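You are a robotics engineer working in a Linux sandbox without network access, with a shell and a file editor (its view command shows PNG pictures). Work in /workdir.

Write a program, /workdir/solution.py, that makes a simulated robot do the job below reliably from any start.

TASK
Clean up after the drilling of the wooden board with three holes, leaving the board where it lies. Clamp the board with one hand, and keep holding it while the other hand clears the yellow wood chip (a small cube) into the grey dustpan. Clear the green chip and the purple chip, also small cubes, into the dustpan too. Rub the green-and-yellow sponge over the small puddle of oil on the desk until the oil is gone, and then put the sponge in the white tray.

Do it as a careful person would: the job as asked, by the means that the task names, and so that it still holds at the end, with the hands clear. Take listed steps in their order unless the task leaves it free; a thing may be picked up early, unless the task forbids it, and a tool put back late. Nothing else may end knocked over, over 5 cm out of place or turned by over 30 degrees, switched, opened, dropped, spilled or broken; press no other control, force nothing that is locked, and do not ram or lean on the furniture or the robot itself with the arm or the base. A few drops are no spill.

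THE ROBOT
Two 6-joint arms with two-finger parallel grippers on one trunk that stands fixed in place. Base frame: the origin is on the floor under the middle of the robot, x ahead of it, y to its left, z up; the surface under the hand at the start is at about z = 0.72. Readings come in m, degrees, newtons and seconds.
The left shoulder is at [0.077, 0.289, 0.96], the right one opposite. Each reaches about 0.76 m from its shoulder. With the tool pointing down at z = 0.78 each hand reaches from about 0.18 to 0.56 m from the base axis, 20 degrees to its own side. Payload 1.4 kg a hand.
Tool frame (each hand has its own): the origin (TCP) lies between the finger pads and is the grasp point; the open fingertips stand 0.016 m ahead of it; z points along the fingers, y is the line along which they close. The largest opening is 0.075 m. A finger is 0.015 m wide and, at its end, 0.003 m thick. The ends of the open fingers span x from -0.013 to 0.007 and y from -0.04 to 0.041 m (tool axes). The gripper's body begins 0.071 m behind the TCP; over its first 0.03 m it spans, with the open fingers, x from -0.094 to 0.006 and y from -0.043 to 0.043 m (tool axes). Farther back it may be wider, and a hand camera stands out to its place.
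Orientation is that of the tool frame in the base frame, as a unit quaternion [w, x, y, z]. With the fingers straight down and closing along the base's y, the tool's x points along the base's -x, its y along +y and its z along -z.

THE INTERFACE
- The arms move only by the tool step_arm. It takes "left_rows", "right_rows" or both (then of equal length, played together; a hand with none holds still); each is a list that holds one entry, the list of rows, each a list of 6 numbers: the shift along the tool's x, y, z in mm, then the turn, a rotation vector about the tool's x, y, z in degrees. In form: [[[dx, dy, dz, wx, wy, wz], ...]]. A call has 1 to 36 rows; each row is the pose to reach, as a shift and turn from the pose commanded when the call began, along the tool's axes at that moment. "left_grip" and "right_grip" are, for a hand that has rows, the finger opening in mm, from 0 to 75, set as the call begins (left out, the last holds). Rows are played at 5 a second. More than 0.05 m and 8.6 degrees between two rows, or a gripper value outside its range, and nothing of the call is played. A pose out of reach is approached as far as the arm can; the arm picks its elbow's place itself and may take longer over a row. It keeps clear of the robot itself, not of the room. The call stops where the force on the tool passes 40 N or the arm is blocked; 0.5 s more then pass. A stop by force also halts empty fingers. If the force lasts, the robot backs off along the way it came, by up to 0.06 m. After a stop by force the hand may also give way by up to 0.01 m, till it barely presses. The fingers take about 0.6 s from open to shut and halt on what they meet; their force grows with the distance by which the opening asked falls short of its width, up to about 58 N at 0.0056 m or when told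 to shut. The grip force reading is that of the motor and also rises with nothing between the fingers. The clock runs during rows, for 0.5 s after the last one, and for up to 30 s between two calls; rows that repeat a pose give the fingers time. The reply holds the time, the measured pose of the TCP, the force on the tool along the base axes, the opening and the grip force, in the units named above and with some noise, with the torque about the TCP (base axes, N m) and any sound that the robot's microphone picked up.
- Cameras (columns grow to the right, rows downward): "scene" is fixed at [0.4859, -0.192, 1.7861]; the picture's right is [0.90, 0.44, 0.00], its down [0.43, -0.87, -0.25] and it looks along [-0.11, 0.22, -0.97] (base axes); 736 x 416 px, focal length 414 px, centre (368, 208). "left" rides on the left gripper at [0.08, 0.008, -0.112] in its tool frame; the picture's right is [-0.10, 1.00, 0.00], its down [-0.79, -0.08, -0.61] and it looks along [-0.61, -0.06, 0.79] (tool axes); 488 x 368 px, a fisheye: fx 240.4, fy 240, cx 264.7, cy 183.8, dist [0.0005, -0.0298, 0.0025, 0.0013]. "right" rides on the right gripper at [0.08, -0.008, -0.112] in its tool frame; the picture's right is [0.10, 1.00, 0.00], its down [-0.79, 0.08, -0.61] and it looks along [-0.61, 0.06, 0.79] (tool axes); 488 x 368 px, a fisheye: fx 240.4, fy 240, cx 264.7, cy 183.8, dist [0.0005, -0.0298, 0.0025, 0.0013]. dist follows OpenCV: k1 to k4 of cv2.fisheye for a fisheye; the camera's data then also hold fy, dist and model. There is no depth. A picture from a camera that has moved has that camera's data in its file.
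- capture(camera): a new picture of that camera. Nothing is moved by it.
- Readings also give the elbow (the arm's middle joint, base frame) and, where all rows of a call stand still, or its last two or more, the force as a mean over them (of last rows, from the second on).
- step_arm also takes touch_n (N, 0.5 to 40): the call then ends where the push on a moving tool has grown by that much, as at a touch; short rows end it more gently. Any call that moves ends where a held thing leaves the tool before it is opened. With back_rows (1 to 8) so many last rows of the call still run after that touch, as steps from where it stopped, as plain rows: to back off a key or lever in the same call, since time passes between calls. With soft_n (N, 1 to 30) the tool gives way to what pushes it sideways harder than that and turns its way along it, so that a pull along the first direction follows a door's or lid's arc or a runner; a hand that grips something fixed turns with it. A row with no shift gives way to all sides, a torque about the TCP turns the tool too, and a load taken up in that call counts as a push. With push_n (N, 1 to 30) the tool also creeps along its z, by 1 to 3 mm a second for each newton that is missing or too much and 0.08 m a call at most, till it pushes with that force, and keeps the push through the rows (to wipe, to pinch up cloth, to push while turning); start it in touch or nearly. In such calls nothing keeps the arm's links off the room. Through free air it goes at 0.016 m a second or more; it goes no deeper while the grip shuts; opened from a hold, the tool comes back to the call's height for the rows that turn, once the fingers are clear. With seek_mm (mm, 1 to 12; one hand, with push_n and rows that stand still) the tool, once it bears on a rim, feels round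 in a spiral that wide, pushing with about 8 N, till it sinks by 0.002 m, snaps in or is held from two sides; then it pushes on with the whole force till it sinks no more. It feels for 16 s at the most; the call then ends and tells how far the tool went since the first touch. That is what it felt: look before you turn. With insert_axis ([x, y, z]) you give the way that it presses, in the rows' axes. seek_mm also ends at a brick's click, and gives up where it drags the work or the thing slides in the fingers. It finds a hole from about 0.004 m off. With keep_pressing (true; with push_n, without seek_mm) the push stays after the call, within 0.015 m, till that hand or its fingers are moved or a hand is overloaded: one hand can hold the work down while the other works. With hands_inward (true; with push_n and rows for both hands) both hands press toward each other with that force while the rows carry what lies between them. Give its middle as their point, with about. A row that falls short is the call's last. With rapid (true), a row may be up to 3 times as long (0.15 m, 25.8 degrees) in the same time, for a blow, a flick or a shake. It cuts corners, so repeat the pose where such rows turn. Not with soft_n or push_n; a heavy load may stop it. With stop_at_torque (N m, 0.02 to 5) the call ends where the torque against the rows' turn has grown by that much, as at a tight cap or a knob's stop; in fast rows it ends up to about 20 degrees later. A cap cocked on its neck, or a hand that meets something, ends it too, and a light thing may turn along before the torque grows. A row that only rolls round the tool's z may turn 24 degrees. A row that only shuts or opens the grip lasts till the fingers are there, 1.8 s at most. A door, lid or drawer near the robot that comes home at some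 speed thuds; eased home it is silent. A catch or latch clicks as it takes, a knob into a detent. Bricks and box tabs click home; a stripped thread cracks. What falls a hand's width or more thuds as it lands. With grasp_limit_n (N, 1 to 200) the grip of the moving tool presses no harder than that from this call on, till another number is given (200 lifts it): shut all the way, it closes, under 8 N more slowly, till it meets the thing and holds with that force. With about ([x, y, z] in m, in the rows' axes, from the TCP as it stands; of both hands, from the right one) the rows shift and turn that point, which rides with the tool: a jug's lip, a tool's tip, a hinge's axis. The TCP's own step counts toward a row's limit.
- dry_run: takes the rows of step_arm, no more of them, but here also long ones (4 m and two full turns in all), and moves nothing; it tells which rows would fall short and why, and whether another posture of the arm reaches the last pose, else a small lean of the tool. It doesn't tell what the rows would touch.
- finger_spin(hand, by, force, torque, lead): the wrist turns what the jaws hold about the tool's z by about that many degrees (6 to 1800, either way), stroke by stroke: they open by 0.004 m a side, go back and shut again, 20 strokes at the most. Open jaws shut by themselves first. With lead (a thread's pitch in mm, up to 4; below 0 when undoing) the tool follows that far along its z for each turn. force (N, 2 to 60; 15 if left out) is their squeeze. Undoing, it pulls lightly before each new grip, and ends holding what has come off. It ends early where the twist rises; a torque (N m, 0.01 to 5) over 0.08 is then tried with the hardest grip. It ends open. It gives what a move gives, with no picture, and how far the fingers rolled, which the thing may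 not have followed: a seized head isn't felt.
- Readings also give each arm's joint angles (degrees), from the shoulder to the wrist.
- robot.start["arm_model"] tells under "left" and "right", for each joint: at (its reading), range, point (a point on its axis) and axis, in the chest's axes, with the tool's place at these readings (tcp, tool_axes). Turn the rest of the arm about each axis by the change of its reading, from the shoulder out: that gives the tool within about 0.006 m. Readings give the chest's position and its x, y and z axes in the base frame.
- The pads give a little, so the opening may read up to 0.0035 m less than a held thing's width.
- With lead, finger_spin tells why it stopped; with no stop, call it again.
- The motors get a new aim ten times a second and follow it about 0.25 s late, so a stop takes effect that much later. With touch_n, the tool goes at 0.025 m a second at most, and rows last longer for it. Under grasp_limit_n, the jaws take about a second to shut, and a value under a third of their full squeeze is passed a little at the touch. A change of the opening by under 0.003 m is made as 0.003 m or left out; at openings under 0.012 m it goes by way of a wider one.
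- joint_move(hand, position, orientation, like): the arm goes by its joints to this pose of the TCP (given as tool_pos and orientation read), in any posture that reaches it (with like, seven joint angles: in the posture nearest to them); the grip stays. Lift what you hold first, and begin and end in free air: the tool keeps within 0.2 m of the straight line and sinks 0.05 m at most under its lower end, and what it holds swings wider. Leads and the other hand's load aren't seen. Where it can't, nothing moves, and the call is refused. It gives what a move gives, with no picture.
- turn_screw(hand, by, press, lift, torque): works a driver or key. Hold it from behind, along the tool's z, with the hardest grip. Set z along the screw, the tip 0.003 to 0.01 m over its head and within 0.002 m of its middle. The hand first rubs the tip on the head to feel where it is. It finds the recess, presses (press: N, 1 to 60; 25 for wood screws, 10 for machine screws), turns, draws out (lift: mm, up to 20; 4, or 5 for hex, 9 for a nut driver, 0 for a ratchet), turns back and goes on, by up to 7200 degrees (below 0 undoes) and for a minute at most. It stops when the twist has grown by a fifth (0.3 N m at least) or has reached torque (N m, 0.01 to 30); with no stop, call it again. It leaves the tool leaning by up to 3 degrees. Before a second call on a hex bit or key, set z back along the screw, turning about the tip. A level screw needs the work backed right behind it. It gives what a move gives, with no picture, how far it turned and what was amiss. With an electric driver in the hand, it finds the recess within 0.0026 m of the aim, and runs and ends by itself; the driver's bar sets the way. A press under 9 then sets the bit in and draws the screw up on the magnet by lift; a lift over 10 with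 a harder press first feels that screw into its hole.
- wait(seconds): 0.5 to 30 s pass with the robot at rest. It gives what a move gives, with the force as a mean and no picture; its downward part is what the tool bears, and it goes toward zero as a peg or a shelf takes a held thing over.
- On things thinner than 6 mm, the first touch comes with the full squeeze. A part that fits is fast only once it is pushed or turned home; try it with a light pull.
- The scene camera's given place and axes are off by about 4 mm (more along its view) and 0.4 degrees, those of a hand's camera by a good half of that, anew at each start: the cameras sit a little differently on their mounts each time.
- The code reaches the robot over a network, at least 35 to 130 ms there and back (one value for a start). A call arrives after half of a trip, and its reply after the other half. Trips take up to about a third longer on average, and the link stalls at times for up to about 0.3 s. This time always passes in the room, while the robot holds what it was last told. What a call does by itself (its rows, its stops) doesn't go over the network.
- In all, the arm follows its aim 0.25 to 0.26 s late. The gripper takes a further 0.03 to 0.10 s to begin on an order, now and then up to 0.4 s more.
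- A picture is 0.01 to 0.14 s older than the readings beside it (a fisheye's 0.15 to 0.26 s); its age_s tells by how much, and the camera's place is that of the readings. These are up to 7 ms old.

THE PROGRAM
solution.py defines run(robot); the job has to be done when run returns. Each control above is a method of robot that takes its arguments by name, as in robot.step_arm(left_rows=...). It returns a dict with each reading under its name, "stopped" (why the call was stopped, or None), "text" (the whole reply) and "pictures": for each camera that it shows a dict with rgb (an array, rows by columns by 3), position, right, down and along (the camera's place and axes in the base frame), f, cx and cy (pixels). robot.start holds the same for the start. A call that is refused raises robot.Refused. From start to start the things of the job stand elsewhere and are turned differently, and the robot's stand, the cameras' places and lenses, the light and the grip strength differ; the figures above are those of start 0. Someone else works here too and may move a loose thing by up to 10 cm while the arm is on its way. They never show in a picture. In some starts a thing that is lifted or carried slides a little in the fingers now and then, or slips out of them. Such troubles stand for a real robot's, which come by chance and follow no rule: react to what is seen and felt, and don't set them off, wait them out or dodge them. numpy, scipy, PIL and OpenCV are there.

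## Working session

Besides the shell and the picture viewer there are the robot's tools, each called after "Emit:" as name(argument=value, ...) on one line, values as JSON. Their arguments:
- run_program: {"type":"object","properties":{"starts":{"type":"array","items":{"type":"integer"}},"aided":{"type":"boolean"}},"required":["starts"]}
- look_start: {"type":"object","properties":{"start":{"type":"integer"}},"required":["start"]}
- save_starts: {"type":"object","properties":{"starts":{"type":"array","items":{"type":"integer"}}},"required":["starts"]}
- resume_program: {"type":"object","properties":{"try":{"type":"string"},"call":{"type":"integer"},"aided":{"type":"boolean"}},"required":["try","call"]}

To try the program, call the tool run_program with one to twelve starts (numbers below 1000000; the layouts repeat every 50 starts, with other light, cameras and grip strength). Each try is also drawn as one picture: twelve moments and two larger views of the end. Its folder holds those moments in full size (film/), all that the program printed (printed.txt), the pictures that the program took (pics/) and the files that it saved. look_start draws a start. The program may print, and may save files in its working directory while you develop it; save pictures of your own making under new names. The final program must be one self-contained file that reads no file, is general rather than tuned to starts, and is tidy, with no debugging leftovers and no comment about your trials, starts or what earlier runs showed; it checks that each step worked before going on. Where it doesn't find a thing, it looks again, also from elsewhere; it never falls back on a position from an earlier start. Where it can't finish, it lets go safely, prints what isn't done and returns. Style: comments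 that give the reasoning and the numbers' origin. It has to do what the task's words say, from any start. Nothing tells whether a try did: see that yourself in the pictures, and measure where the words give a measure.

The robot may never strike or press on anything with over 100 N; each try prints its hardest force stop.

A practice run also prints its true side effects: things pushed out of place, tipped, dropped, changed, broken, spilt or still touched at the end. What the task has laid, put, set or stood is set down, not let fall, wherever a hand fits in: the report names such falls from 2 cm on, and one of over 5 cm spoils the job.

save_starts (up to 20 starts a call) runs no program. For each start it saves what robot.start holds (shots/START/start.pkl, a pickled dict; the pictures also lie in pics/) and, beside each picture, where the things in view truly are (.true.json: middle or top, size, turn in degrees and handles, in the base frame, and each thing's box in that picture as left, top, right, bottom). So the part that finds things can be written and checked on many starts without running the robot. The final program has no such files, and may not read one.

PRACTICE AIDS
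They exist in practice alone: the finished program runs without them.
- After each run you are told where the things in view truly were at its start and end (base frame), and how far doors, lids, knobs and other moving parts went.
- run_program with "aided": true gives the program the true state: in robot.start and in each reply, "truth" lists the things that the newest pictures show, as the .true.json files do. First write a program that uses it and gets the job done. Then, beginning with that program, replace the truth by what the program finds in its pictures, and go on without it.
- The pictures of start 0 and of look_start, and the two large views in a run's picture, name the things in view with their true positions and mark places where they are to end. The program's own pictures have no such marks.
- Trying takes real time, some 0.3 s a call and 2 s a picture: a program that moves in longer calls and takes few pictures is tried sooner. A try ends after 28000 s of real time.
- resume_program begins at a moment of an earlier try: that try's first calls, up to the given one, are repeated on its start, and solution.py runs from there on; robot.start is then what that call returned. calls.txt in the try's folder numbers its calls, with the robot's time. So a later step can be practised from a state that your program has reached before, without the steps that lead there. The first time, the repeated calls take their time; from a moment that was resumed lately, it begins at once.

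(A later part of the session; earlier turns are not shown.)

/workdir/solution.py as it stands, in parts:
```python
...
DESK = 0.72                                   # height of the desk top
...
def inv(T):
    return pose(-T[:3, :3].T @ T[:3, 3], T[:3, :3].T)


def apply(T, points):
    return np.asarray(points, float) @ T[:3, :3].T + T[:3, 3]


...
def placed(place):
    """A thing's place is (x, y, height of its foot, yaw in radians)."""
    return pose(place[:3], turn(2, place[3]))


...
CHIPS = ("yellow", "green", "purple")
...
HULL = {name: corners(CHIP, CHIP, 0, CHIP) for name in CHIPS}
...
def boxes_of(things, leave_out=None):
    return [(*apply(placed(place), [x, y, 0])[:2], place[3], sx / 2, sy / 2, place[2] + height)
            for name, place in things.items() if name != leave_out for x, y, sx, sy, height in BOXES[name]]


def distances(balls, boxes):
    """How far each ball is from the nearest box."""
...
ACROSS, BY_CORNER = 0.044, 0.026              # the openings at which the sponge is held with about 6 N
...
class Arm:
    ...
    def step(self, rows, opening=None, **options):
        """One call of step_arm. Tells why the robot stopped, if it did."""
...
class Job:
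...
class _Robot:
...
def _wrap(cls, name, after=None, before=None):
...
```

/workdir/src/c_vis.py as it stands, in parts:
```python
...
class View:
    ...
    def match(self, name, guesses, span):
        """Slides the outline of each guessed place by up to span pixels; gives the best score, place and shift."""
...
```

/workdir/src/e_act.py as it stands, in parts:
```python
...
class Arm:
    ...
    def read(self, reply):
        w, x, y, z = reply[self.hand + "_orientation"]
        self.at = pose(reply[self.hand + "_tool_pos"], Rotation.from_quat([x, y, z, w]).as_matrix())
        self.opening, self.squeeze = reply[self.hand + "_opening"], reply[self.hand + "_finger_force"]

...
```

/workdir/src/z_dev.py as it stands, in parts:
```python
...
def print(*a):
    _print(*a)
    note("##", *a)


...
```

View /workdir/v/oil.png

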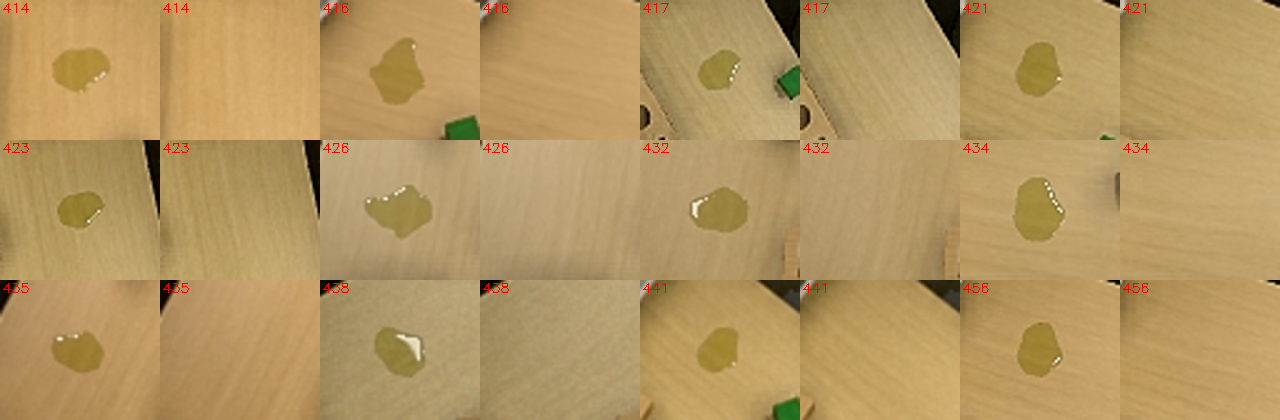

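```bash
cd /workdir; cat > t57.py <<'EOF'
import re,glob,numpy as np,sys
for d in sorted(sum([glob.glob(f'runs/{p}*/log.txt') for p in sys.argv[1:]],[])):
    prev=None;acts=set()
    for l in open(d):
        if l.startswith('arrived') or l.startswith('put'): acts.add(l.split()[-1][:3])
        if l.startswith('survey'):
            cur={k:np.array(v.split(),float) for k,v in re.findall(r'(\w{3})\(([-\d. ]+)\)',l)}
            if prev:
                ds={k:cur[k][:2]-prev[k][:2] for k in cur if k in prev};m=np.median(list(ds.values()),0)
                for k,v in ds.items():
                    if np.linalg.norm(v-m)>0.015 and (k not in acts or k=='boa'): print(d[5:-8],k,(v-m).round(3),prev[k],cur[k],acts)
            prev=cur;acts=set()
EOF
python t57.py 025 026 027 028 029 030 031 032 | cut -c1-150
```

```text
029_start331 boa [ 0.013 -0.046] [ 5.84e-01 -1.42e-01  7.20e-01  2.81e+02] [ 5.95e-01 -1.96e-01  7.20e-01  3.16e+02] {'boa'}
029_start331 spo [ 0.038 -0.034] [  0.551  -0.272   0.72  118.   ] [  0.587  -0.314   0.72  125.   ] {'boa'}
029_start331 yel [ 0.026 -0.081] [ 0.517 -0.155  0.746 57.   ] [ 0.541 -0.244  0.746 66.   ] {'boa'}
```

```bash
cd /workdir; python - <<'EOF'
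import re,glob,numpy as np
for d in sorted(glob.glob('runs/02[5-9]*/log.txt')+glob.glob('runs/03*/log.txt')):
    L=open(d).read().split('\n');o=[]
    for i,l in enumerate(L):
        m=re.match(r'sight (\w+) \[(.*?)\] (\S+)',l)
        if m:
            v=np.array(m.group(2).split(),float)
            if np.linalg.norm(v[:2])>26: o.append(f'{m.group(1)} {v[:2]} {m.group(3)}')
    if o: print(d[5:-8],o[:4])
EOF
grep -c "left the tool" runs/03[12]*/log.txt | tr '\n' ' ' | sed 's/runs.//g;s/.log.txt//g'; grep -h "left the tool" runs/03[012]*/log.txt | awk '{for(i=1;i<=NF;i++) if($i=="o") print int($(i+1))}' | sort | uniq -c; grep -h "^SOUND" runs/0[23]*/log.txt | cut -c1-100 | sort | uniq -c | sort -rn | head
```

```text
025_start156 ['yellow [ -4.9 -25.6] -4.9', 'purple [24.3 16.6] -2.9']
025_start162 ['board [ 51.5 224.7] 146.9', 'board [-28.8  -4.1] -14.4']
025_start177 ['pan [-33.9  -7.6] -3.9', 'yellow [-40.2  -5.8] -3.3', 'green [29.5  8.5] -0.5']
029_start320 ['yellow [  2.8 -32.1] 3.8']
030_start306 ['yellow [ -0.2 -27.2] -3.3']
030_start318 ['board [-70.1  90.3] -56.8']
030_start348 ['yellow [ -8.5 -31.5] -4.0', 'green [-18.5 -22.1] -6.1']
030_start370 ['yellow [ -7.6 -29.9] -1.2']
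031_start406 ['pan [ 15.3 -25.3] -2.5', 'green [ 18.9 -23.8] -4.8']
032_start426 ['green [-12.7 -24.5] -2.9']
032_start456 ['yellow [ -8.7 -31.6] -1.2']
031_start400:1 031_start401:1 031_start403:2 031_start405:2 031_start406:0 031_start408:1 031_start410:1 031_start411:1 031_start422:1 031_start425:1 031_start429:0 031_start430:1 032_start414:3 032_start416:3 032_start417:0 032_start421:0 032_start423:1 032_start426:0 032_start432:1 032_start434:1 032_start435:0 032_start438:1 032_start441:1 032_start456:0       2 26
     13 43
     15 44
      1 SOUND heard: thud
```

```bash
cd /workdir; cp -r src old/src_032; mkdir -p devsrc; cat > devsrc/trouble.py <<'EOF'


# ---- DEV ONLY: emulated troubles
_T = {}


def _setup(robot):
    rng = np.random.default_rng(int(np.asarray(robot.start["pictures"]["scene"]["rgb"]).sum()))
    _T.update(rng=rng, move=list(rng.choice(["board", "green", "purple", "sponge", "pan", "tray"], 2, replace=False)),
              slip=list(rng.choice(["yellow", "green", "purple", "sponge"], 2, replace=False, p=[.3, .15, .15, .4])), skip=int(rng.integers(0, 4)))
    print("TROUBLE plan", _T["move"], _T["slip"])


def _corrupt(job, name):
    if name not in _T["move"] or name not in job.things:
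        return
    _T["move"].remove(name)
    rng = _T["rng"]
    rest = {k: v for k, v in job.things.items() if k != name and not (name == "board" and k == "yellow") and not (name == "pan" and v[2] > DESK)}
    for _ in range(200):
        a = rng.random() * 6.283
        d = np.r_[rng.uniform(0.03, 0.1) * np.array([np.cos(a), np.sin(a)]), 0, rng.normal() * 0.2]
        p = job.things[name] + d
        pts = np.linspace(HULL[name][:, None], HULL[name][None], 6).reshape(-1, 3) * [1, 1, 0]
        if distances(np.c_[apply(placed(p), pts), np.zeros(len(pts))], boxes_of(rest) + list(job.clutter)).min() > 0.025 \
                and 0.3 < p[0] < 0.62 and -0.32 < p[1] < 0.33:
            M = placed(p) @ inv(placed(job.things[name]))
            for k in set(job.things) - set(rest):
                job.things[k] = np.r_[apply(M, job.things[k][:3])[:2], job.things[k][2], job.things[k][3] + d[3]]
            print("TROUBLE moved", name, d.round(3))
            return


def _before_choose(job, name, *a):
    _corrupt(job, "board" if name == "yellow" else name)
    if name in CHIPS and _T["rng"].random() < 0.5:
        _corrupt(job, "pan")


_wrap(Job, "choose", None, _before_choose)
_wrap(Job, "stow_sponge", None, lambda job: _corrupt(job, "tray"))
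_follow = Arm.follow


def _slipping(arm, poses, opening=None, gain=1.0):
    import sys
    if arm.load in _T["slip"] and sys._getframe(1).f_code.co_name == "travel" and len(poses) > 3:
        if arm.load == "sponge" and _T["skip"] > 0:
            _T["skip"] -= 1
        else:
            _T["slip"].remove(arm.load)
            k = int(_T["rng"].integers(1, len(poses) - 1))
            _follow(arm, poses[:k], opening, gain)
            print("TROUBLE slip", arm.load, arm.at[:3, 3].round(3))
            arm.step(np.zeros((3, 6)), 0.075 if arm.load == "sponge" else 0.045)
            arm.step(np.zeros((3, 6)), ACROSS if arm.load == "sponge" else 0.0)
            poses = poses[k:]
    return _follow(arm, poses, opening, gain)


Arm.follow = _slipping


def run(robot):
    _setup(robot)
    Job(_Robot(robot)).run()
EOF
cat src/*.py devsrc/trouble.py > solution.py; python -c "import ast;ast.parse(open('solution.py').read())"
```

```text
(no output)
```

Emit:
run_program(starts=[442,445,446,447,450,451,454,457])

```text
start 442: the program ran to its end; ended at 350 s after 184 calls; force stops 0; side effects: none; picture: runs/033_start442/film.png
truly, at the start (base frame, m): fitting board middle [0.48, -0.04, 0.733], turned 180.0 degrees; yellow block middle [0.48, 0.03, 0.761], turned -135.0 degrees; dustpan top [0.523, 0.207, 0.725], turned -90.0 degrees; green block middle [0.326, 0.044, 0.735], turned -135.0 degrees; purple block middle [0.603, 0.006, 0.735], turned 89.0 degrees; sponge middle [0.557, -0.248, 0.736]; tray top [0.324, -0.288, 0.724], turned 99.0 degrees; sorting tray middle [0.324, -0.288, 0.736], turned 99.0 degrees; dustpan middle [0.523, 0.245, 0.752], turned -90.0 degrees
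truly, at the end (base frame, m): fitting board middle [0.481, -0.04, 0.733], turned 180.0 degrees; yellow block middle [0.528, 0.212, 0.739], turned -103.0 degrees; dustpan top [0.523, 0.207, 0.725], turned -90.0 degrees; green block middle [0.583, 0.21, 0.739], turned -29.0 degrees; purple block middle [0.454, 0.207, 0.739], turned 104.0 degrees; sponge middle [0.322, -0.27, 0.74]; tray top [0.324, -0.288, 0.724], turned 99.0 degrees; sorting tray middle [0.324, -0.288, 0.736], turned 99.0 degrees; USB cable middle [0.311, 0.66, 0.722]; USB cable connector middle [0.316, 0.67, 0.723], turned 0.0 degrees; ream of paper middle [0.62, 0.57, 0.746], turned 170.0 degrees
truly, parts that move: top black filing cabinet drawer slides from 0 (shut) to 415 (open) mm: 0 at the start, 0 to 0 on the way, 0 at the end
TROUBLE plan [np.str_('purple'), np.str_('board')] [np.str_('sponge'), np.str_('yellow')]
TROUBLE moved board [-0.009  0.052  0.    -0.069]
Setback: the board has been moved
TROUBLE slip yellow [0.5   0.103 0.819]
Setback: the left hand has lost the yellow
TROUBLE moved purple [-0.032 -0.024  0.     0.091]
Setback: the purple has been moved
TROUBLE slip sponge [ 0.513 -0.16   0.837]
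Setback: the right hand has lost the sponge
The job is done.

start 445: the program ran to its end; ended at 272 s after 183 calls; force stops 0; side effects: none; picture: runs/033_start445/film.png
truly, at the start (base frame, m): fitting board middle [0.549, -0.146, 0.733], turned 144.0 degrees; yellow block middle [0.59, -0.089, 0.761], turned -171.0 degrees; dustpan top [0.48, 0.2, 0.725], turned 0.0 degrees; green block middle [0.306, 0.02, 0.735], turned -93.0 degrees; purple block middle [0.626, 0.027, 0.735], turned -166.0 degrees; sponge middle [0.465, -0.33, 0.736]; tray top [0.314, -0.277, 0.724], turned -109.0 degrees; sorting tray middle [0.314, -0.277, 0.736], turned -109.0 degrees; dustpan middle [0.442, 0.2, 0.752], turned 0.0 degrees
truly, at the end (base frame, m): fitting board middle [0.549, -0.146, 0.733], turned 145.0 degrees; yellow block middle [0.474, 0.206, 0.739], turned -180.0 degrees; dustpan top [0.482, 0.199, 0.725], turned 0.0 degrees; green block middle [0.501, 0.16, 0.739], turned -90.0 degrees; purple block middle [0.483, 0.268, 0.739], turned 106.0 degrees; sponge middle [0.428, -0.198, 0.736]; tray top [0.314, -0.277, 0.724], turned -109.0 degrees; sorting tray middle [0.314, -0.277, 0.736], turned -109.0 degrees; USB cable middle [0.311, 0.66, 0.722]; dustpan middle [0.444, 0.198, 0.752], turned 0.0 degrees; ream of paper middle [0.62, 0.57, 0.746], turned 170.0 degrees
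truly, parts that move: top black filing cabinet drawer slides from 0 (shut) to 415 (open) mm: 0 at the start, 0 to 0 on the way, 0 at the end
TROUBLE plan [np.str_('tray'), np.str_('sponge')] [np.str_('sponge'), np.str_('yellow')]
TROUBLE slip yellow [0.553 0.091 0.842]
Setback: the left hand has lost the yellow
TROUBLE moved sponge [-0.022  0.026  0.     0.289]
TROUBLE slip sponge [ 0.437 -0.204  0.828]
Setback: the right hand has lost the sponge
Setback: no hand has a way to take the sponge to the tray
Setback: no hand has a way to take the sponge to the tray
Setback: no hand has a way to take the sponge to the tray
Setback: no hand has a way to take the sponge to the tray
Setback: no hand has a way to take the sponge to the tray
Setback: no hand has a way to take the sponge to the tray
Setback: no hand has a way to take the sponge to the tray
TROUBLE moved tray [-0.022  0.062  0.     0.346]
Setback: no hand has a way to take the sponge to the tray
Setback: no hand has a way to take the sponge to the tray
Setback: no hand has a way to take the sponge to the tray
Setback: no hand has a way to take the sponge to the tray
Setback: no hand has a way to take the sponge to the tray
Setback: no hand has a way to take the sponge to the tray
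Setback: no hand has a way to take the sponge to the tray
Setback: no hand has a way to take the sponge to the tray
Setback: no hand has a way to take the sponge to the tray
Setback: no hand has a way to take the sponge to the tray
Setback: no hand has a way to take the sponge to the tray
Setback: no hand has a way to take the sponge to the tray
Setback: no hand has a way to take the sponge to the tray
Setback: no hand has a way to take the sponge to the tray
Setback: no hand has a way to take the sponge to the tray
Setback: no hand has a way to take the sponge to the tray
Setback: no hand has a way to take the sponge to the tray
Setback: no hand has a way to take the sponge to the tray
Setback: no hand has a way to take the sponge to the tray
Setback: no hand has a way to take the sponge to the tray
Setback: no hand has a way to take the sponge to the tray
Setback: no hand has a way to take the sponge to the tray
Setback: no hand has a way to take the sponge to the tray
Setback: no hand has a way to take the sponge to the tray
Not done: the oil isn't wiped up; the sponge isn't in the tray.

start 446: the program ran to its end; ended at 328 s after 175 calls; force stops 0; side effects: none; picture: runs/033_start446/film.png
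truly, at the start (base frame, m): fitting board middle [0.493, -0.141, 0.733], turned -116.0 degrees; yellow block middle [0.43, -0.111, 0.761], turned -71.0 degrees; dustpan top [0.518, 0.132, 0.725], turned -168.0 degrees; green block middle [0.218, -0.019, 0.735], turned -175.0 degrees; purple block middle [0.631, -0.056, 0.735], turned 121.0 degrees; sponge middle [0.513, -0.292, 0.736]; tray top [0.281, -0.357, 0.724], turned 159.0 degrees; sorting tray middle [0.281, -0.357, 0.736], turned 159.0 degrees; dustpan middle [0.555, 0.14, 0.752], turned -168.0 degrees
truly, at the end (base frame, m): fitting board middle [0.494, -0.142, 0.733], turned -116.0 degrees; yellow block middle [0.519, 0.137, 0.739], turned 1.0 degrees; dustpan top [0.518, 0.132, 0.725], turned -168.0 degrees; green block middle [0.478, 0.191, 0.739], turned 60.0 degrees; purple block middle [0.528, 0.066, 0.739], turned 102.0 degrees; sponge middle [0.295, -0.347, 0.74]; tray top [0.281, -0.355, 0.724], turned 159.0 degrees; sorting tray middle [0.281, -0.355, 0.736], turned 159.0 degrees; USB cable middle [0.261, 0.61, 0.722]; USB cable connector middle [0.266, 0.62, 0.723], turned 0.0 degrees; USB cable connector middle [0.207, 0.668, 0.723], turned 180.0 degrees; ream of paper middle [0.57, 0.52, 0.746], turned 170.0 degrees
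truly, parts that move: top black filing cabinet drawer slides from 0 (shut) to 415 (open) mm: 0 at the start, 0 to 0 on the way, 0 at the end
TROUBLE plan [np.str_('tray'), np.str_('green')] [np.str_('purple'), np.str_('sponge')]
TROUBLE moved green [0.084 0.039 0.    0.345]
Setback: the green has been moved
TROUBLE slip purple [ 0.633 -0.041  0.849]
Setback: the right hand has lost the purple
TROUBLE slip sponge [ 0.415 -0.096  0.836]
Setback: the right hand has lost the sponge
TROUBLE moved tray [0.095 0.028 0.    0.336]
Setback: the tray has been moved
The job is done.

start 447: the program ran to its end; ended at 258 s after 134 calls; force stops 0; side effects: yellow block was dropped, not set down; picture: runs/033_start447/film.png
truly, at the start (base frame, m): fitting board middle [0.43, -0.04, 0.733], turned 180.0 degrees; yellow block middle [0.43, 0.03, 0.761], turned -135.0 degrees; dustpan top [0.435, 0.225, 0.725], turned -8.0 degrees; green block middle [0.229, -0.015, 0.735], turned 177.0 degrees; purple block middle [0.511, -0.126, 0.735], turned -85.0 degrees; sponge middle [0.473, -0.243, 0.736]; tray top [0.299, -0.288, 0.724], turned 66.0 degrees; sorting tray middle [0.299, -0.288, 0.736], turned 66.0 degrees; dustpan middle [0.398, 0.23, 0.752], turned -8.0 degrees
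truly, at the end (base frame, m): fitting board middle [0.43, -0.04, 0.733], turned 179.0 degrees; yellow block middle [0.442, 0.162, 0.739], turned -155.0 degrees; dustpan top [0.435, 0.224, 0.725], turned -8.0 degrees; green block middle [0.431, 0.219, 0.739], turned 172.0 degrees; purple block middle [0.445, 0.296, 0.739], turned -75.0 degrees; sponge middle [0.298, -0.288, 0.74]; tray top [0.299, -0.288, 0.724], turned 66.0 degrees; sorting tray middle [0.299, -0.288, 0.736], turned 66.0 degrees; USB cable middle [0.261, 0.66, 0.722]; dustpan middle [0.398, 0.23, 0.752], turned -8.0 degrees; ream of paper middle [0.57, 0.57, 0.746], turned 170.0 degrees
truly, parts that move: top black filing cabinet drawer slides from 0 (shut) to 415 (open) mm: 0 at the start, 0 to 0 on the way, 0 at the end
TROUBLE plan [np.str_('board'), np.str_('purple')] [np.str_('green'), np.str_('yellow')]
TROUBLE moved board [-0.077 -0.01   0.     0.374]
Setback: the board has been moved
TROUBLE slip yellow [0.441 0.162 0.864]
Setback: the left hand has lost the yellow
TROUBLE slip green [0.326 0.044 0.849]
Setback: the left hand has lost the green
TROUBLE moved purple [0.017 0.032 0.    0.024]
The job is done.

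start 450: the program ran to its end; ended at 238 s after 158 calls; force stops 0; side effects: none; picture: runs/033_start450/film.png
truly, at the start (base frame, m): fitting board middle [0.551, -0.111, 0.733], turned 114.0 degrees; yellow block middle [0.615, -0.082, 0.761], turned 159.0 degrees; dustpan top [0.487, 0.274, 0.725], turned -8.0 degrees; green block middle [0.287, 0.014, 0.735], turned 118.0 degrees; purple block middle [0.643, 0.032, 0.735], turned 80.0 degrees; sponge middle [0.528, -0.28, 0.736]; tray top [0.348, -0.279, 0.724], turned 75.0 degrees; sorting tray middle [0.348, -0.279, 0.736], turned 75.0 degrees; dustpan middle [0.45, 0.279, 0.752], turned -8.0 degrees
truly, at the end (base frame, m): fitting board middle [0.552, -0.112, 0.733], turned 114.0 degrees; yellow block middle [0.489, 0.27, 0.739], turned 152.0 degrees; dustpan top [0.49, 0.273, 0.725], turned -8.0 degrees; green block middle [0.483, 0.213, 0.739], turned -44.0 degrees; purple block middle [0.503, 0.333, 0.739], turned 180.0 degrees; sponge middle [0.528, -0.28, 0.736]; tray top [0.348, -0.279, 0.724], turned 75.0 degrees; USB cable middle [0.311, 0.66, 0.722]; USB cable connector middle [0.316, 0.67, 0.723], turned 0.0 degrees; sorting tray middle [0.348, -0.279, 0.736], turned 75.0 degrees; dustpan middle [0.453, 0.278, 0.752], turned -8.0 degrees; ream of paper middle [0.62, 0.57, 0.746], turned 170.0 degrees
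TROUBLE plan [np.str_('sponge'), np.str_('pan')] [np.str_('sponge'), np.str_('purple')]
TROUBLE moved pan [0.063 0.018 0.    0.005]
Setback: the left hand doesn't see the yellow
TROUBLE slip purple [0.596 0.222 0.82 ]
Setback: the left hand has lost the purple
TROUBLE moved sponge [-0.036 -0.03   0.    -0.259]
Setback: no hand has a way to take the sponge to the tray
Setback: no hand has a way to take the sponge to the tray
Setback: no hand has a way to take the sponge to the tray
Setback: no hand has a way to take the sponge to the tray
Setback: no hand has a way to take the sponge to the tray
Setback: no hand has a way to take the sponge to the tray
Setback: no hand has a way to take the sponge to the tray
Setback: no hand has a way to take the sponge to the tray
Setback: no hand has a way to take the sponge to the tray
Setback: no hand has a way to take the sponge to the tray
Setback: no hand has a way to take the sponge to the tray
Setback: no hand has a way to take the sponge to the tray
Setback: no hand has a way to take the sponge to the tray
Setback: no hand has a way to take the sponge to the tray
Setback: no hand has a way to take the sponge to the tray
Setback: no hand has a way to take the sponge to the tray
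Setback: no hand has a way to take the sponge to the tray
Setback: no hand has a way to take the sponge to the tray
Setback: no hand has a way to take the sponge to the tray
Setback: no hand has a way to take the sponge to the tray
Setback: no hand has a way to take the sponge to the tray
Setback: no hand has a way to take the sponge to the tray
Setback: no hand has a way to take the sponge to the tray
Setback: no hand has a way to take the sponge to the tray
Setback: no hand has a way to take the sponge to the tray
Setback: no hand has a way to take the sponge to the tray
Setback: no hand has a way to take the sponge to the tray
Setback: no hand has a way to take the sponge to the tray
Setback: no hand has a way to take the sponge to the tray
Setback: no hand has a way to take the sponge to the tray
Setback: no hand has a way to take the sponge to the tray
Setback: no hand has a way to take the sponge to the tray
Not done: the oil isn't wiped up; the sponge isn't in the tray.

start 451: the program ran to its end; ended at 359 s after 197 calls; force stops 0; side effects: none; picture: runs/033_start451/film.png
truly, at the start (base frame, m): fitting board middle [0.48, 0.01, 0.733], turned -180.0 degrees; yellow block middle [0.48, 0.08, 0.761], turned -135.0 degrees; dustpan top [0.525, 0.287, 0.725], turned -164.0 degrees; green block middle [0.387, 0.086, 0.735], turned 26.0 degrees; purple block middle [0.548, 0.071, 0.735], turned -125.0 degrees; sponge middle [0.593, -0.066, 0.736]; tray top [0.309, -0.205, 0.724], turned -94.0 degrees; sorting tray middle [0.309, -0.205, 0.736], turned -94.0 degrees; dustpan middle [0.562, 0.297, 0.752], turned -164.0 degrees
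truly, at the end (base frame, m): fitting board middle [0.48, 0.011, 0.733], turned 180.0 degrees; yellow block middle [0.523, 0.29, 0.739], turned -75.0 degrees; dustpan top [0.525, 0.287, 0.725], turned -164.0 degrees; green block middle [0.541, 0.228, 0.739], turned 14.0 degrees; purple block middle [0.513, 0.358, 0.739], turned 179.0 degrees; sponge middle [0.313, -0.218, 0.74]; tray top [0.309, -0.205, 0.724], turned -94.0 degrees; USB cable middle [0.31, 0.71, 0.722]; sorting tray middle [0.309, -0.205, 0.736], turned -94.0 degrees; USB cable connector middle [0.316, 0.72, 0.723], turned 0.0 degrees; dustpan middle [0.562, 0.297, 0.752], turned -164.0 degrees; ream of paper middle [0.62, 0.62, 0.746], turned 170.0 degrees
TROUBLE plan [np.str_('board'), np.str_('green')] [np.str_('sponge'), np.str_('yellow')]
TROUBLE moved board [-0.022 -0.086  0.    -0.116]
Setback: the board has been moved
TROUBLE slip yellow [0.484 0.13  0.846]
Setback: the left hand has lost the yellow
TROUBLE moved green [ 0.004 -0.066  0.    -0.402]
Setback: the green has been moved
TROUBLE slip sponge [ 0.401 -0.053  0.822]
Setback: the right hand has lost the sponge
Setback: the right hand doesn't see the sponge
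Setback: the right hand doesn't see the sponge
Setback: the right hand doesn't see the sponge
The job is done.

start 454: the program ran to its end; ended at 299 s after 193 calls; force stops 0; side effects: sponge was dropped, not set down; sponge was let fall 6 cm into its place; picture: runs/033_start454/film.png
truly, at the start (base frame, m): fitting board middle [0.481, 0.057, 0.733], turned -81.0 degrees; yellow block middle [0.412, 0.046, 0.761], turned -36.0 degrees; dustpan top [0.548, 0.325, 0.725], turned 179.0 degrees; green block middle [0.269, 0.084, 0.735], turned -35.0 degrees; purple block middle [0.647, 0.106, 0.735], turned -110.0 degrees; sponge middle [0.542, -0.134, 0.736]; tray top [0.283, -0.216, 0.724], turned 84.0 degrees; sorting tray middle [0.283, -0.216, 0.736], turned 84.0 degrees; dustpan middle [0.586, 0.324, 0.752], turned 179.0 degrees
truly, at the end (base frame, m): fitting board middle [0.481, 0.057, 0.733], turned -81.0 degrees; yellow block middle [0.547, 0.325, 0.739], turned 0.0 degrees; dustpan top [0.548, 0.325, 0.725], turned 179.0 degrees; green block middle [0.551, 0.385, 0.739], turned 180.0 degrees; purple block middle [0.551, 0.264, 0.739], turned -135.0 degrees; sponge middle [0.322, 0.132, 0.736]; tray top [0.283, -0.216, 0.724], turned 84.0 degrees; USB cable middle [0.261, 0.71, 0.722]; sorting tray middle [0.283, -0.216, 0.736], turned 84.0 degrees; dustpan middle [0.586, 0.324, 0.752], turned 179.0 degrees; ream of paper middle [0.57, 0.62, 0.746], turned 170.0 degrees
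TROUBLE plan [np.str_('board'), np.str_('sponge')] [np.str_('green'), np.str_('sponge')]
TROUBLE moved board [-0.046  0.006  0.     0.061]
Setback: the board has been moved
TROUBLE slip green [0.44  0.162 0.856]
Setback: the left hand has lost the green
TROUBLE moved sponge [-0.074  0.02   0.    -0.284]
Setback: the sponge has been moved
TROUBLE slip sponge [0.381 0.071 0.824]
Setback: the right hand has lost the sponge
Setback: no hand has a way to take the sponge to the tray
Setback: no hand has a way to take the sponge to the tray
Setback: no hand has a way to take the sponge to the tray
Setback: no hand has a way to take the sponge to the tray
Setback: no hand has a way to take the sponge to the tray
Setback: no hand has a way to take the sponge to the tray
Setback: no hand has a way to take the sponge to the tray
Setback: no hand has a way to take the sponge to the tray
Setback: no hand has a way to take the sponge to the tray
Setback: no hand has a way to take the sponge to the tray
Setback: no hand has a way to take the sponge to the tray
Setback: no hand has a way to take the sponge to the tray
Setback: no hand has a way to take the sponge to the tray
Setback: no hand has a way to take the sponge to the tray
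Setback: no hand has a way to take the sponge to the tray
Setback: no hand has a way to take the sponge to the tray
Setback: no hand has a way to take the sponge to the tray
Setback: no hand has a way to take the sponge to the tray
Setback: no hand has a way to take the sponge to the tray
Setback: no hand has a way to take the sponge to the tray
Setback: no hand has a way to take the sponge to the tray
Setback: no hand has a way to take the sponge to the tray
Setback: no hand has a way to take the sponge to the tray
Setback: no hand has a way to take the sponge to the tray
Setback: no hand has a way to take the sponge to the tray
Setback: no hand has a way to take the sponge to the tray
Setback: no hand has a way to take the sponge to the tray
Setback: no hand has a way to take the sponge to the tray
Setback: no hand has a way to take the sponge to the tray
Setback: no hand has a way to take the sponge to the tray
Not done: the oil isn't wiped up; the sponge isn't in the tray.

start 457: the program ran to its end; ended at 274 s after 151 calls; force stops 0; side effects: green block was dropped, not set down; picture: runs/033_start457/film.png
truly, at the start (base frame, m): fitting board middle [0.539, -0.066, 0.733], turned -83.0 degrees; yellow block middle [0.47, -0.075, 0.761], turned -38.0 degrees; dustpan top [0.584, 0.24, 0.725], turned 6.0 degrees; green block middle [0.328, 0.049, 0.735], turned 131.0 degrees; purple block middle [0.58, 0.057, 0.735], turned 134.0 degrees; sponge middle [0.576, -0.23, 0.736]; tray top [0.342, -0.24, 0.724], turned -25.0 degrees; sorting tray middle [0.342, -0.24, 0.736], turned -25.0 degrees; dustpan middle [0.547, 0.236, 0.752], turned 6.0 degrees
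truly, at the end (base frame, m): fitting board middle [0.539, -0.066, 0.733], turned -83.0 degrees; yellow block middle [0.587, 0.242, 0.739], turned 89.0 degrees; dustpan top [0.584, 0.24, 0.725], turned 6.0 degrees; green block middle [0.599, 0.177, 0.739], turned 50.0 degrees; purple block middle [0.576, 0.304, 0.739], turned 135.0 degrees; sponge middle [0.351, -0.243, 0.74]; tray top [0.342, -0.24, 0.724], turned -25.0 degrees; USB cable middle [0.311, 0.66, 0.722]; USB cable connector middle [0.316, 0.67, 0.723], turned 0.0 degrees; sorting tray middle [0.342, -0.24, 0.736], turned -25.0 degrees; ream of paper middle [0.62, 0.57, 0.746], turned 170.0 degrees
TROUBLE plan [np.str_('sponge'), np.str_('board')] [np.str_('green'), np.str_('yellow')]
TROUBLE moved board [-0.049 -0.028  0.     0.057]
Setback: the board has been moved
TROUBLE slip yellow [0.527 0.032 0.852]
Setback: the left hand has lost the yellow
TROUBLE slip green [0.516 0.181 0.857]
Setback: the left hand has lost the green
TROUBLE moved sponge [ 0.046 -0.029  0.    -0.005]
Setback: the sponge has been moved
The job is done.
```

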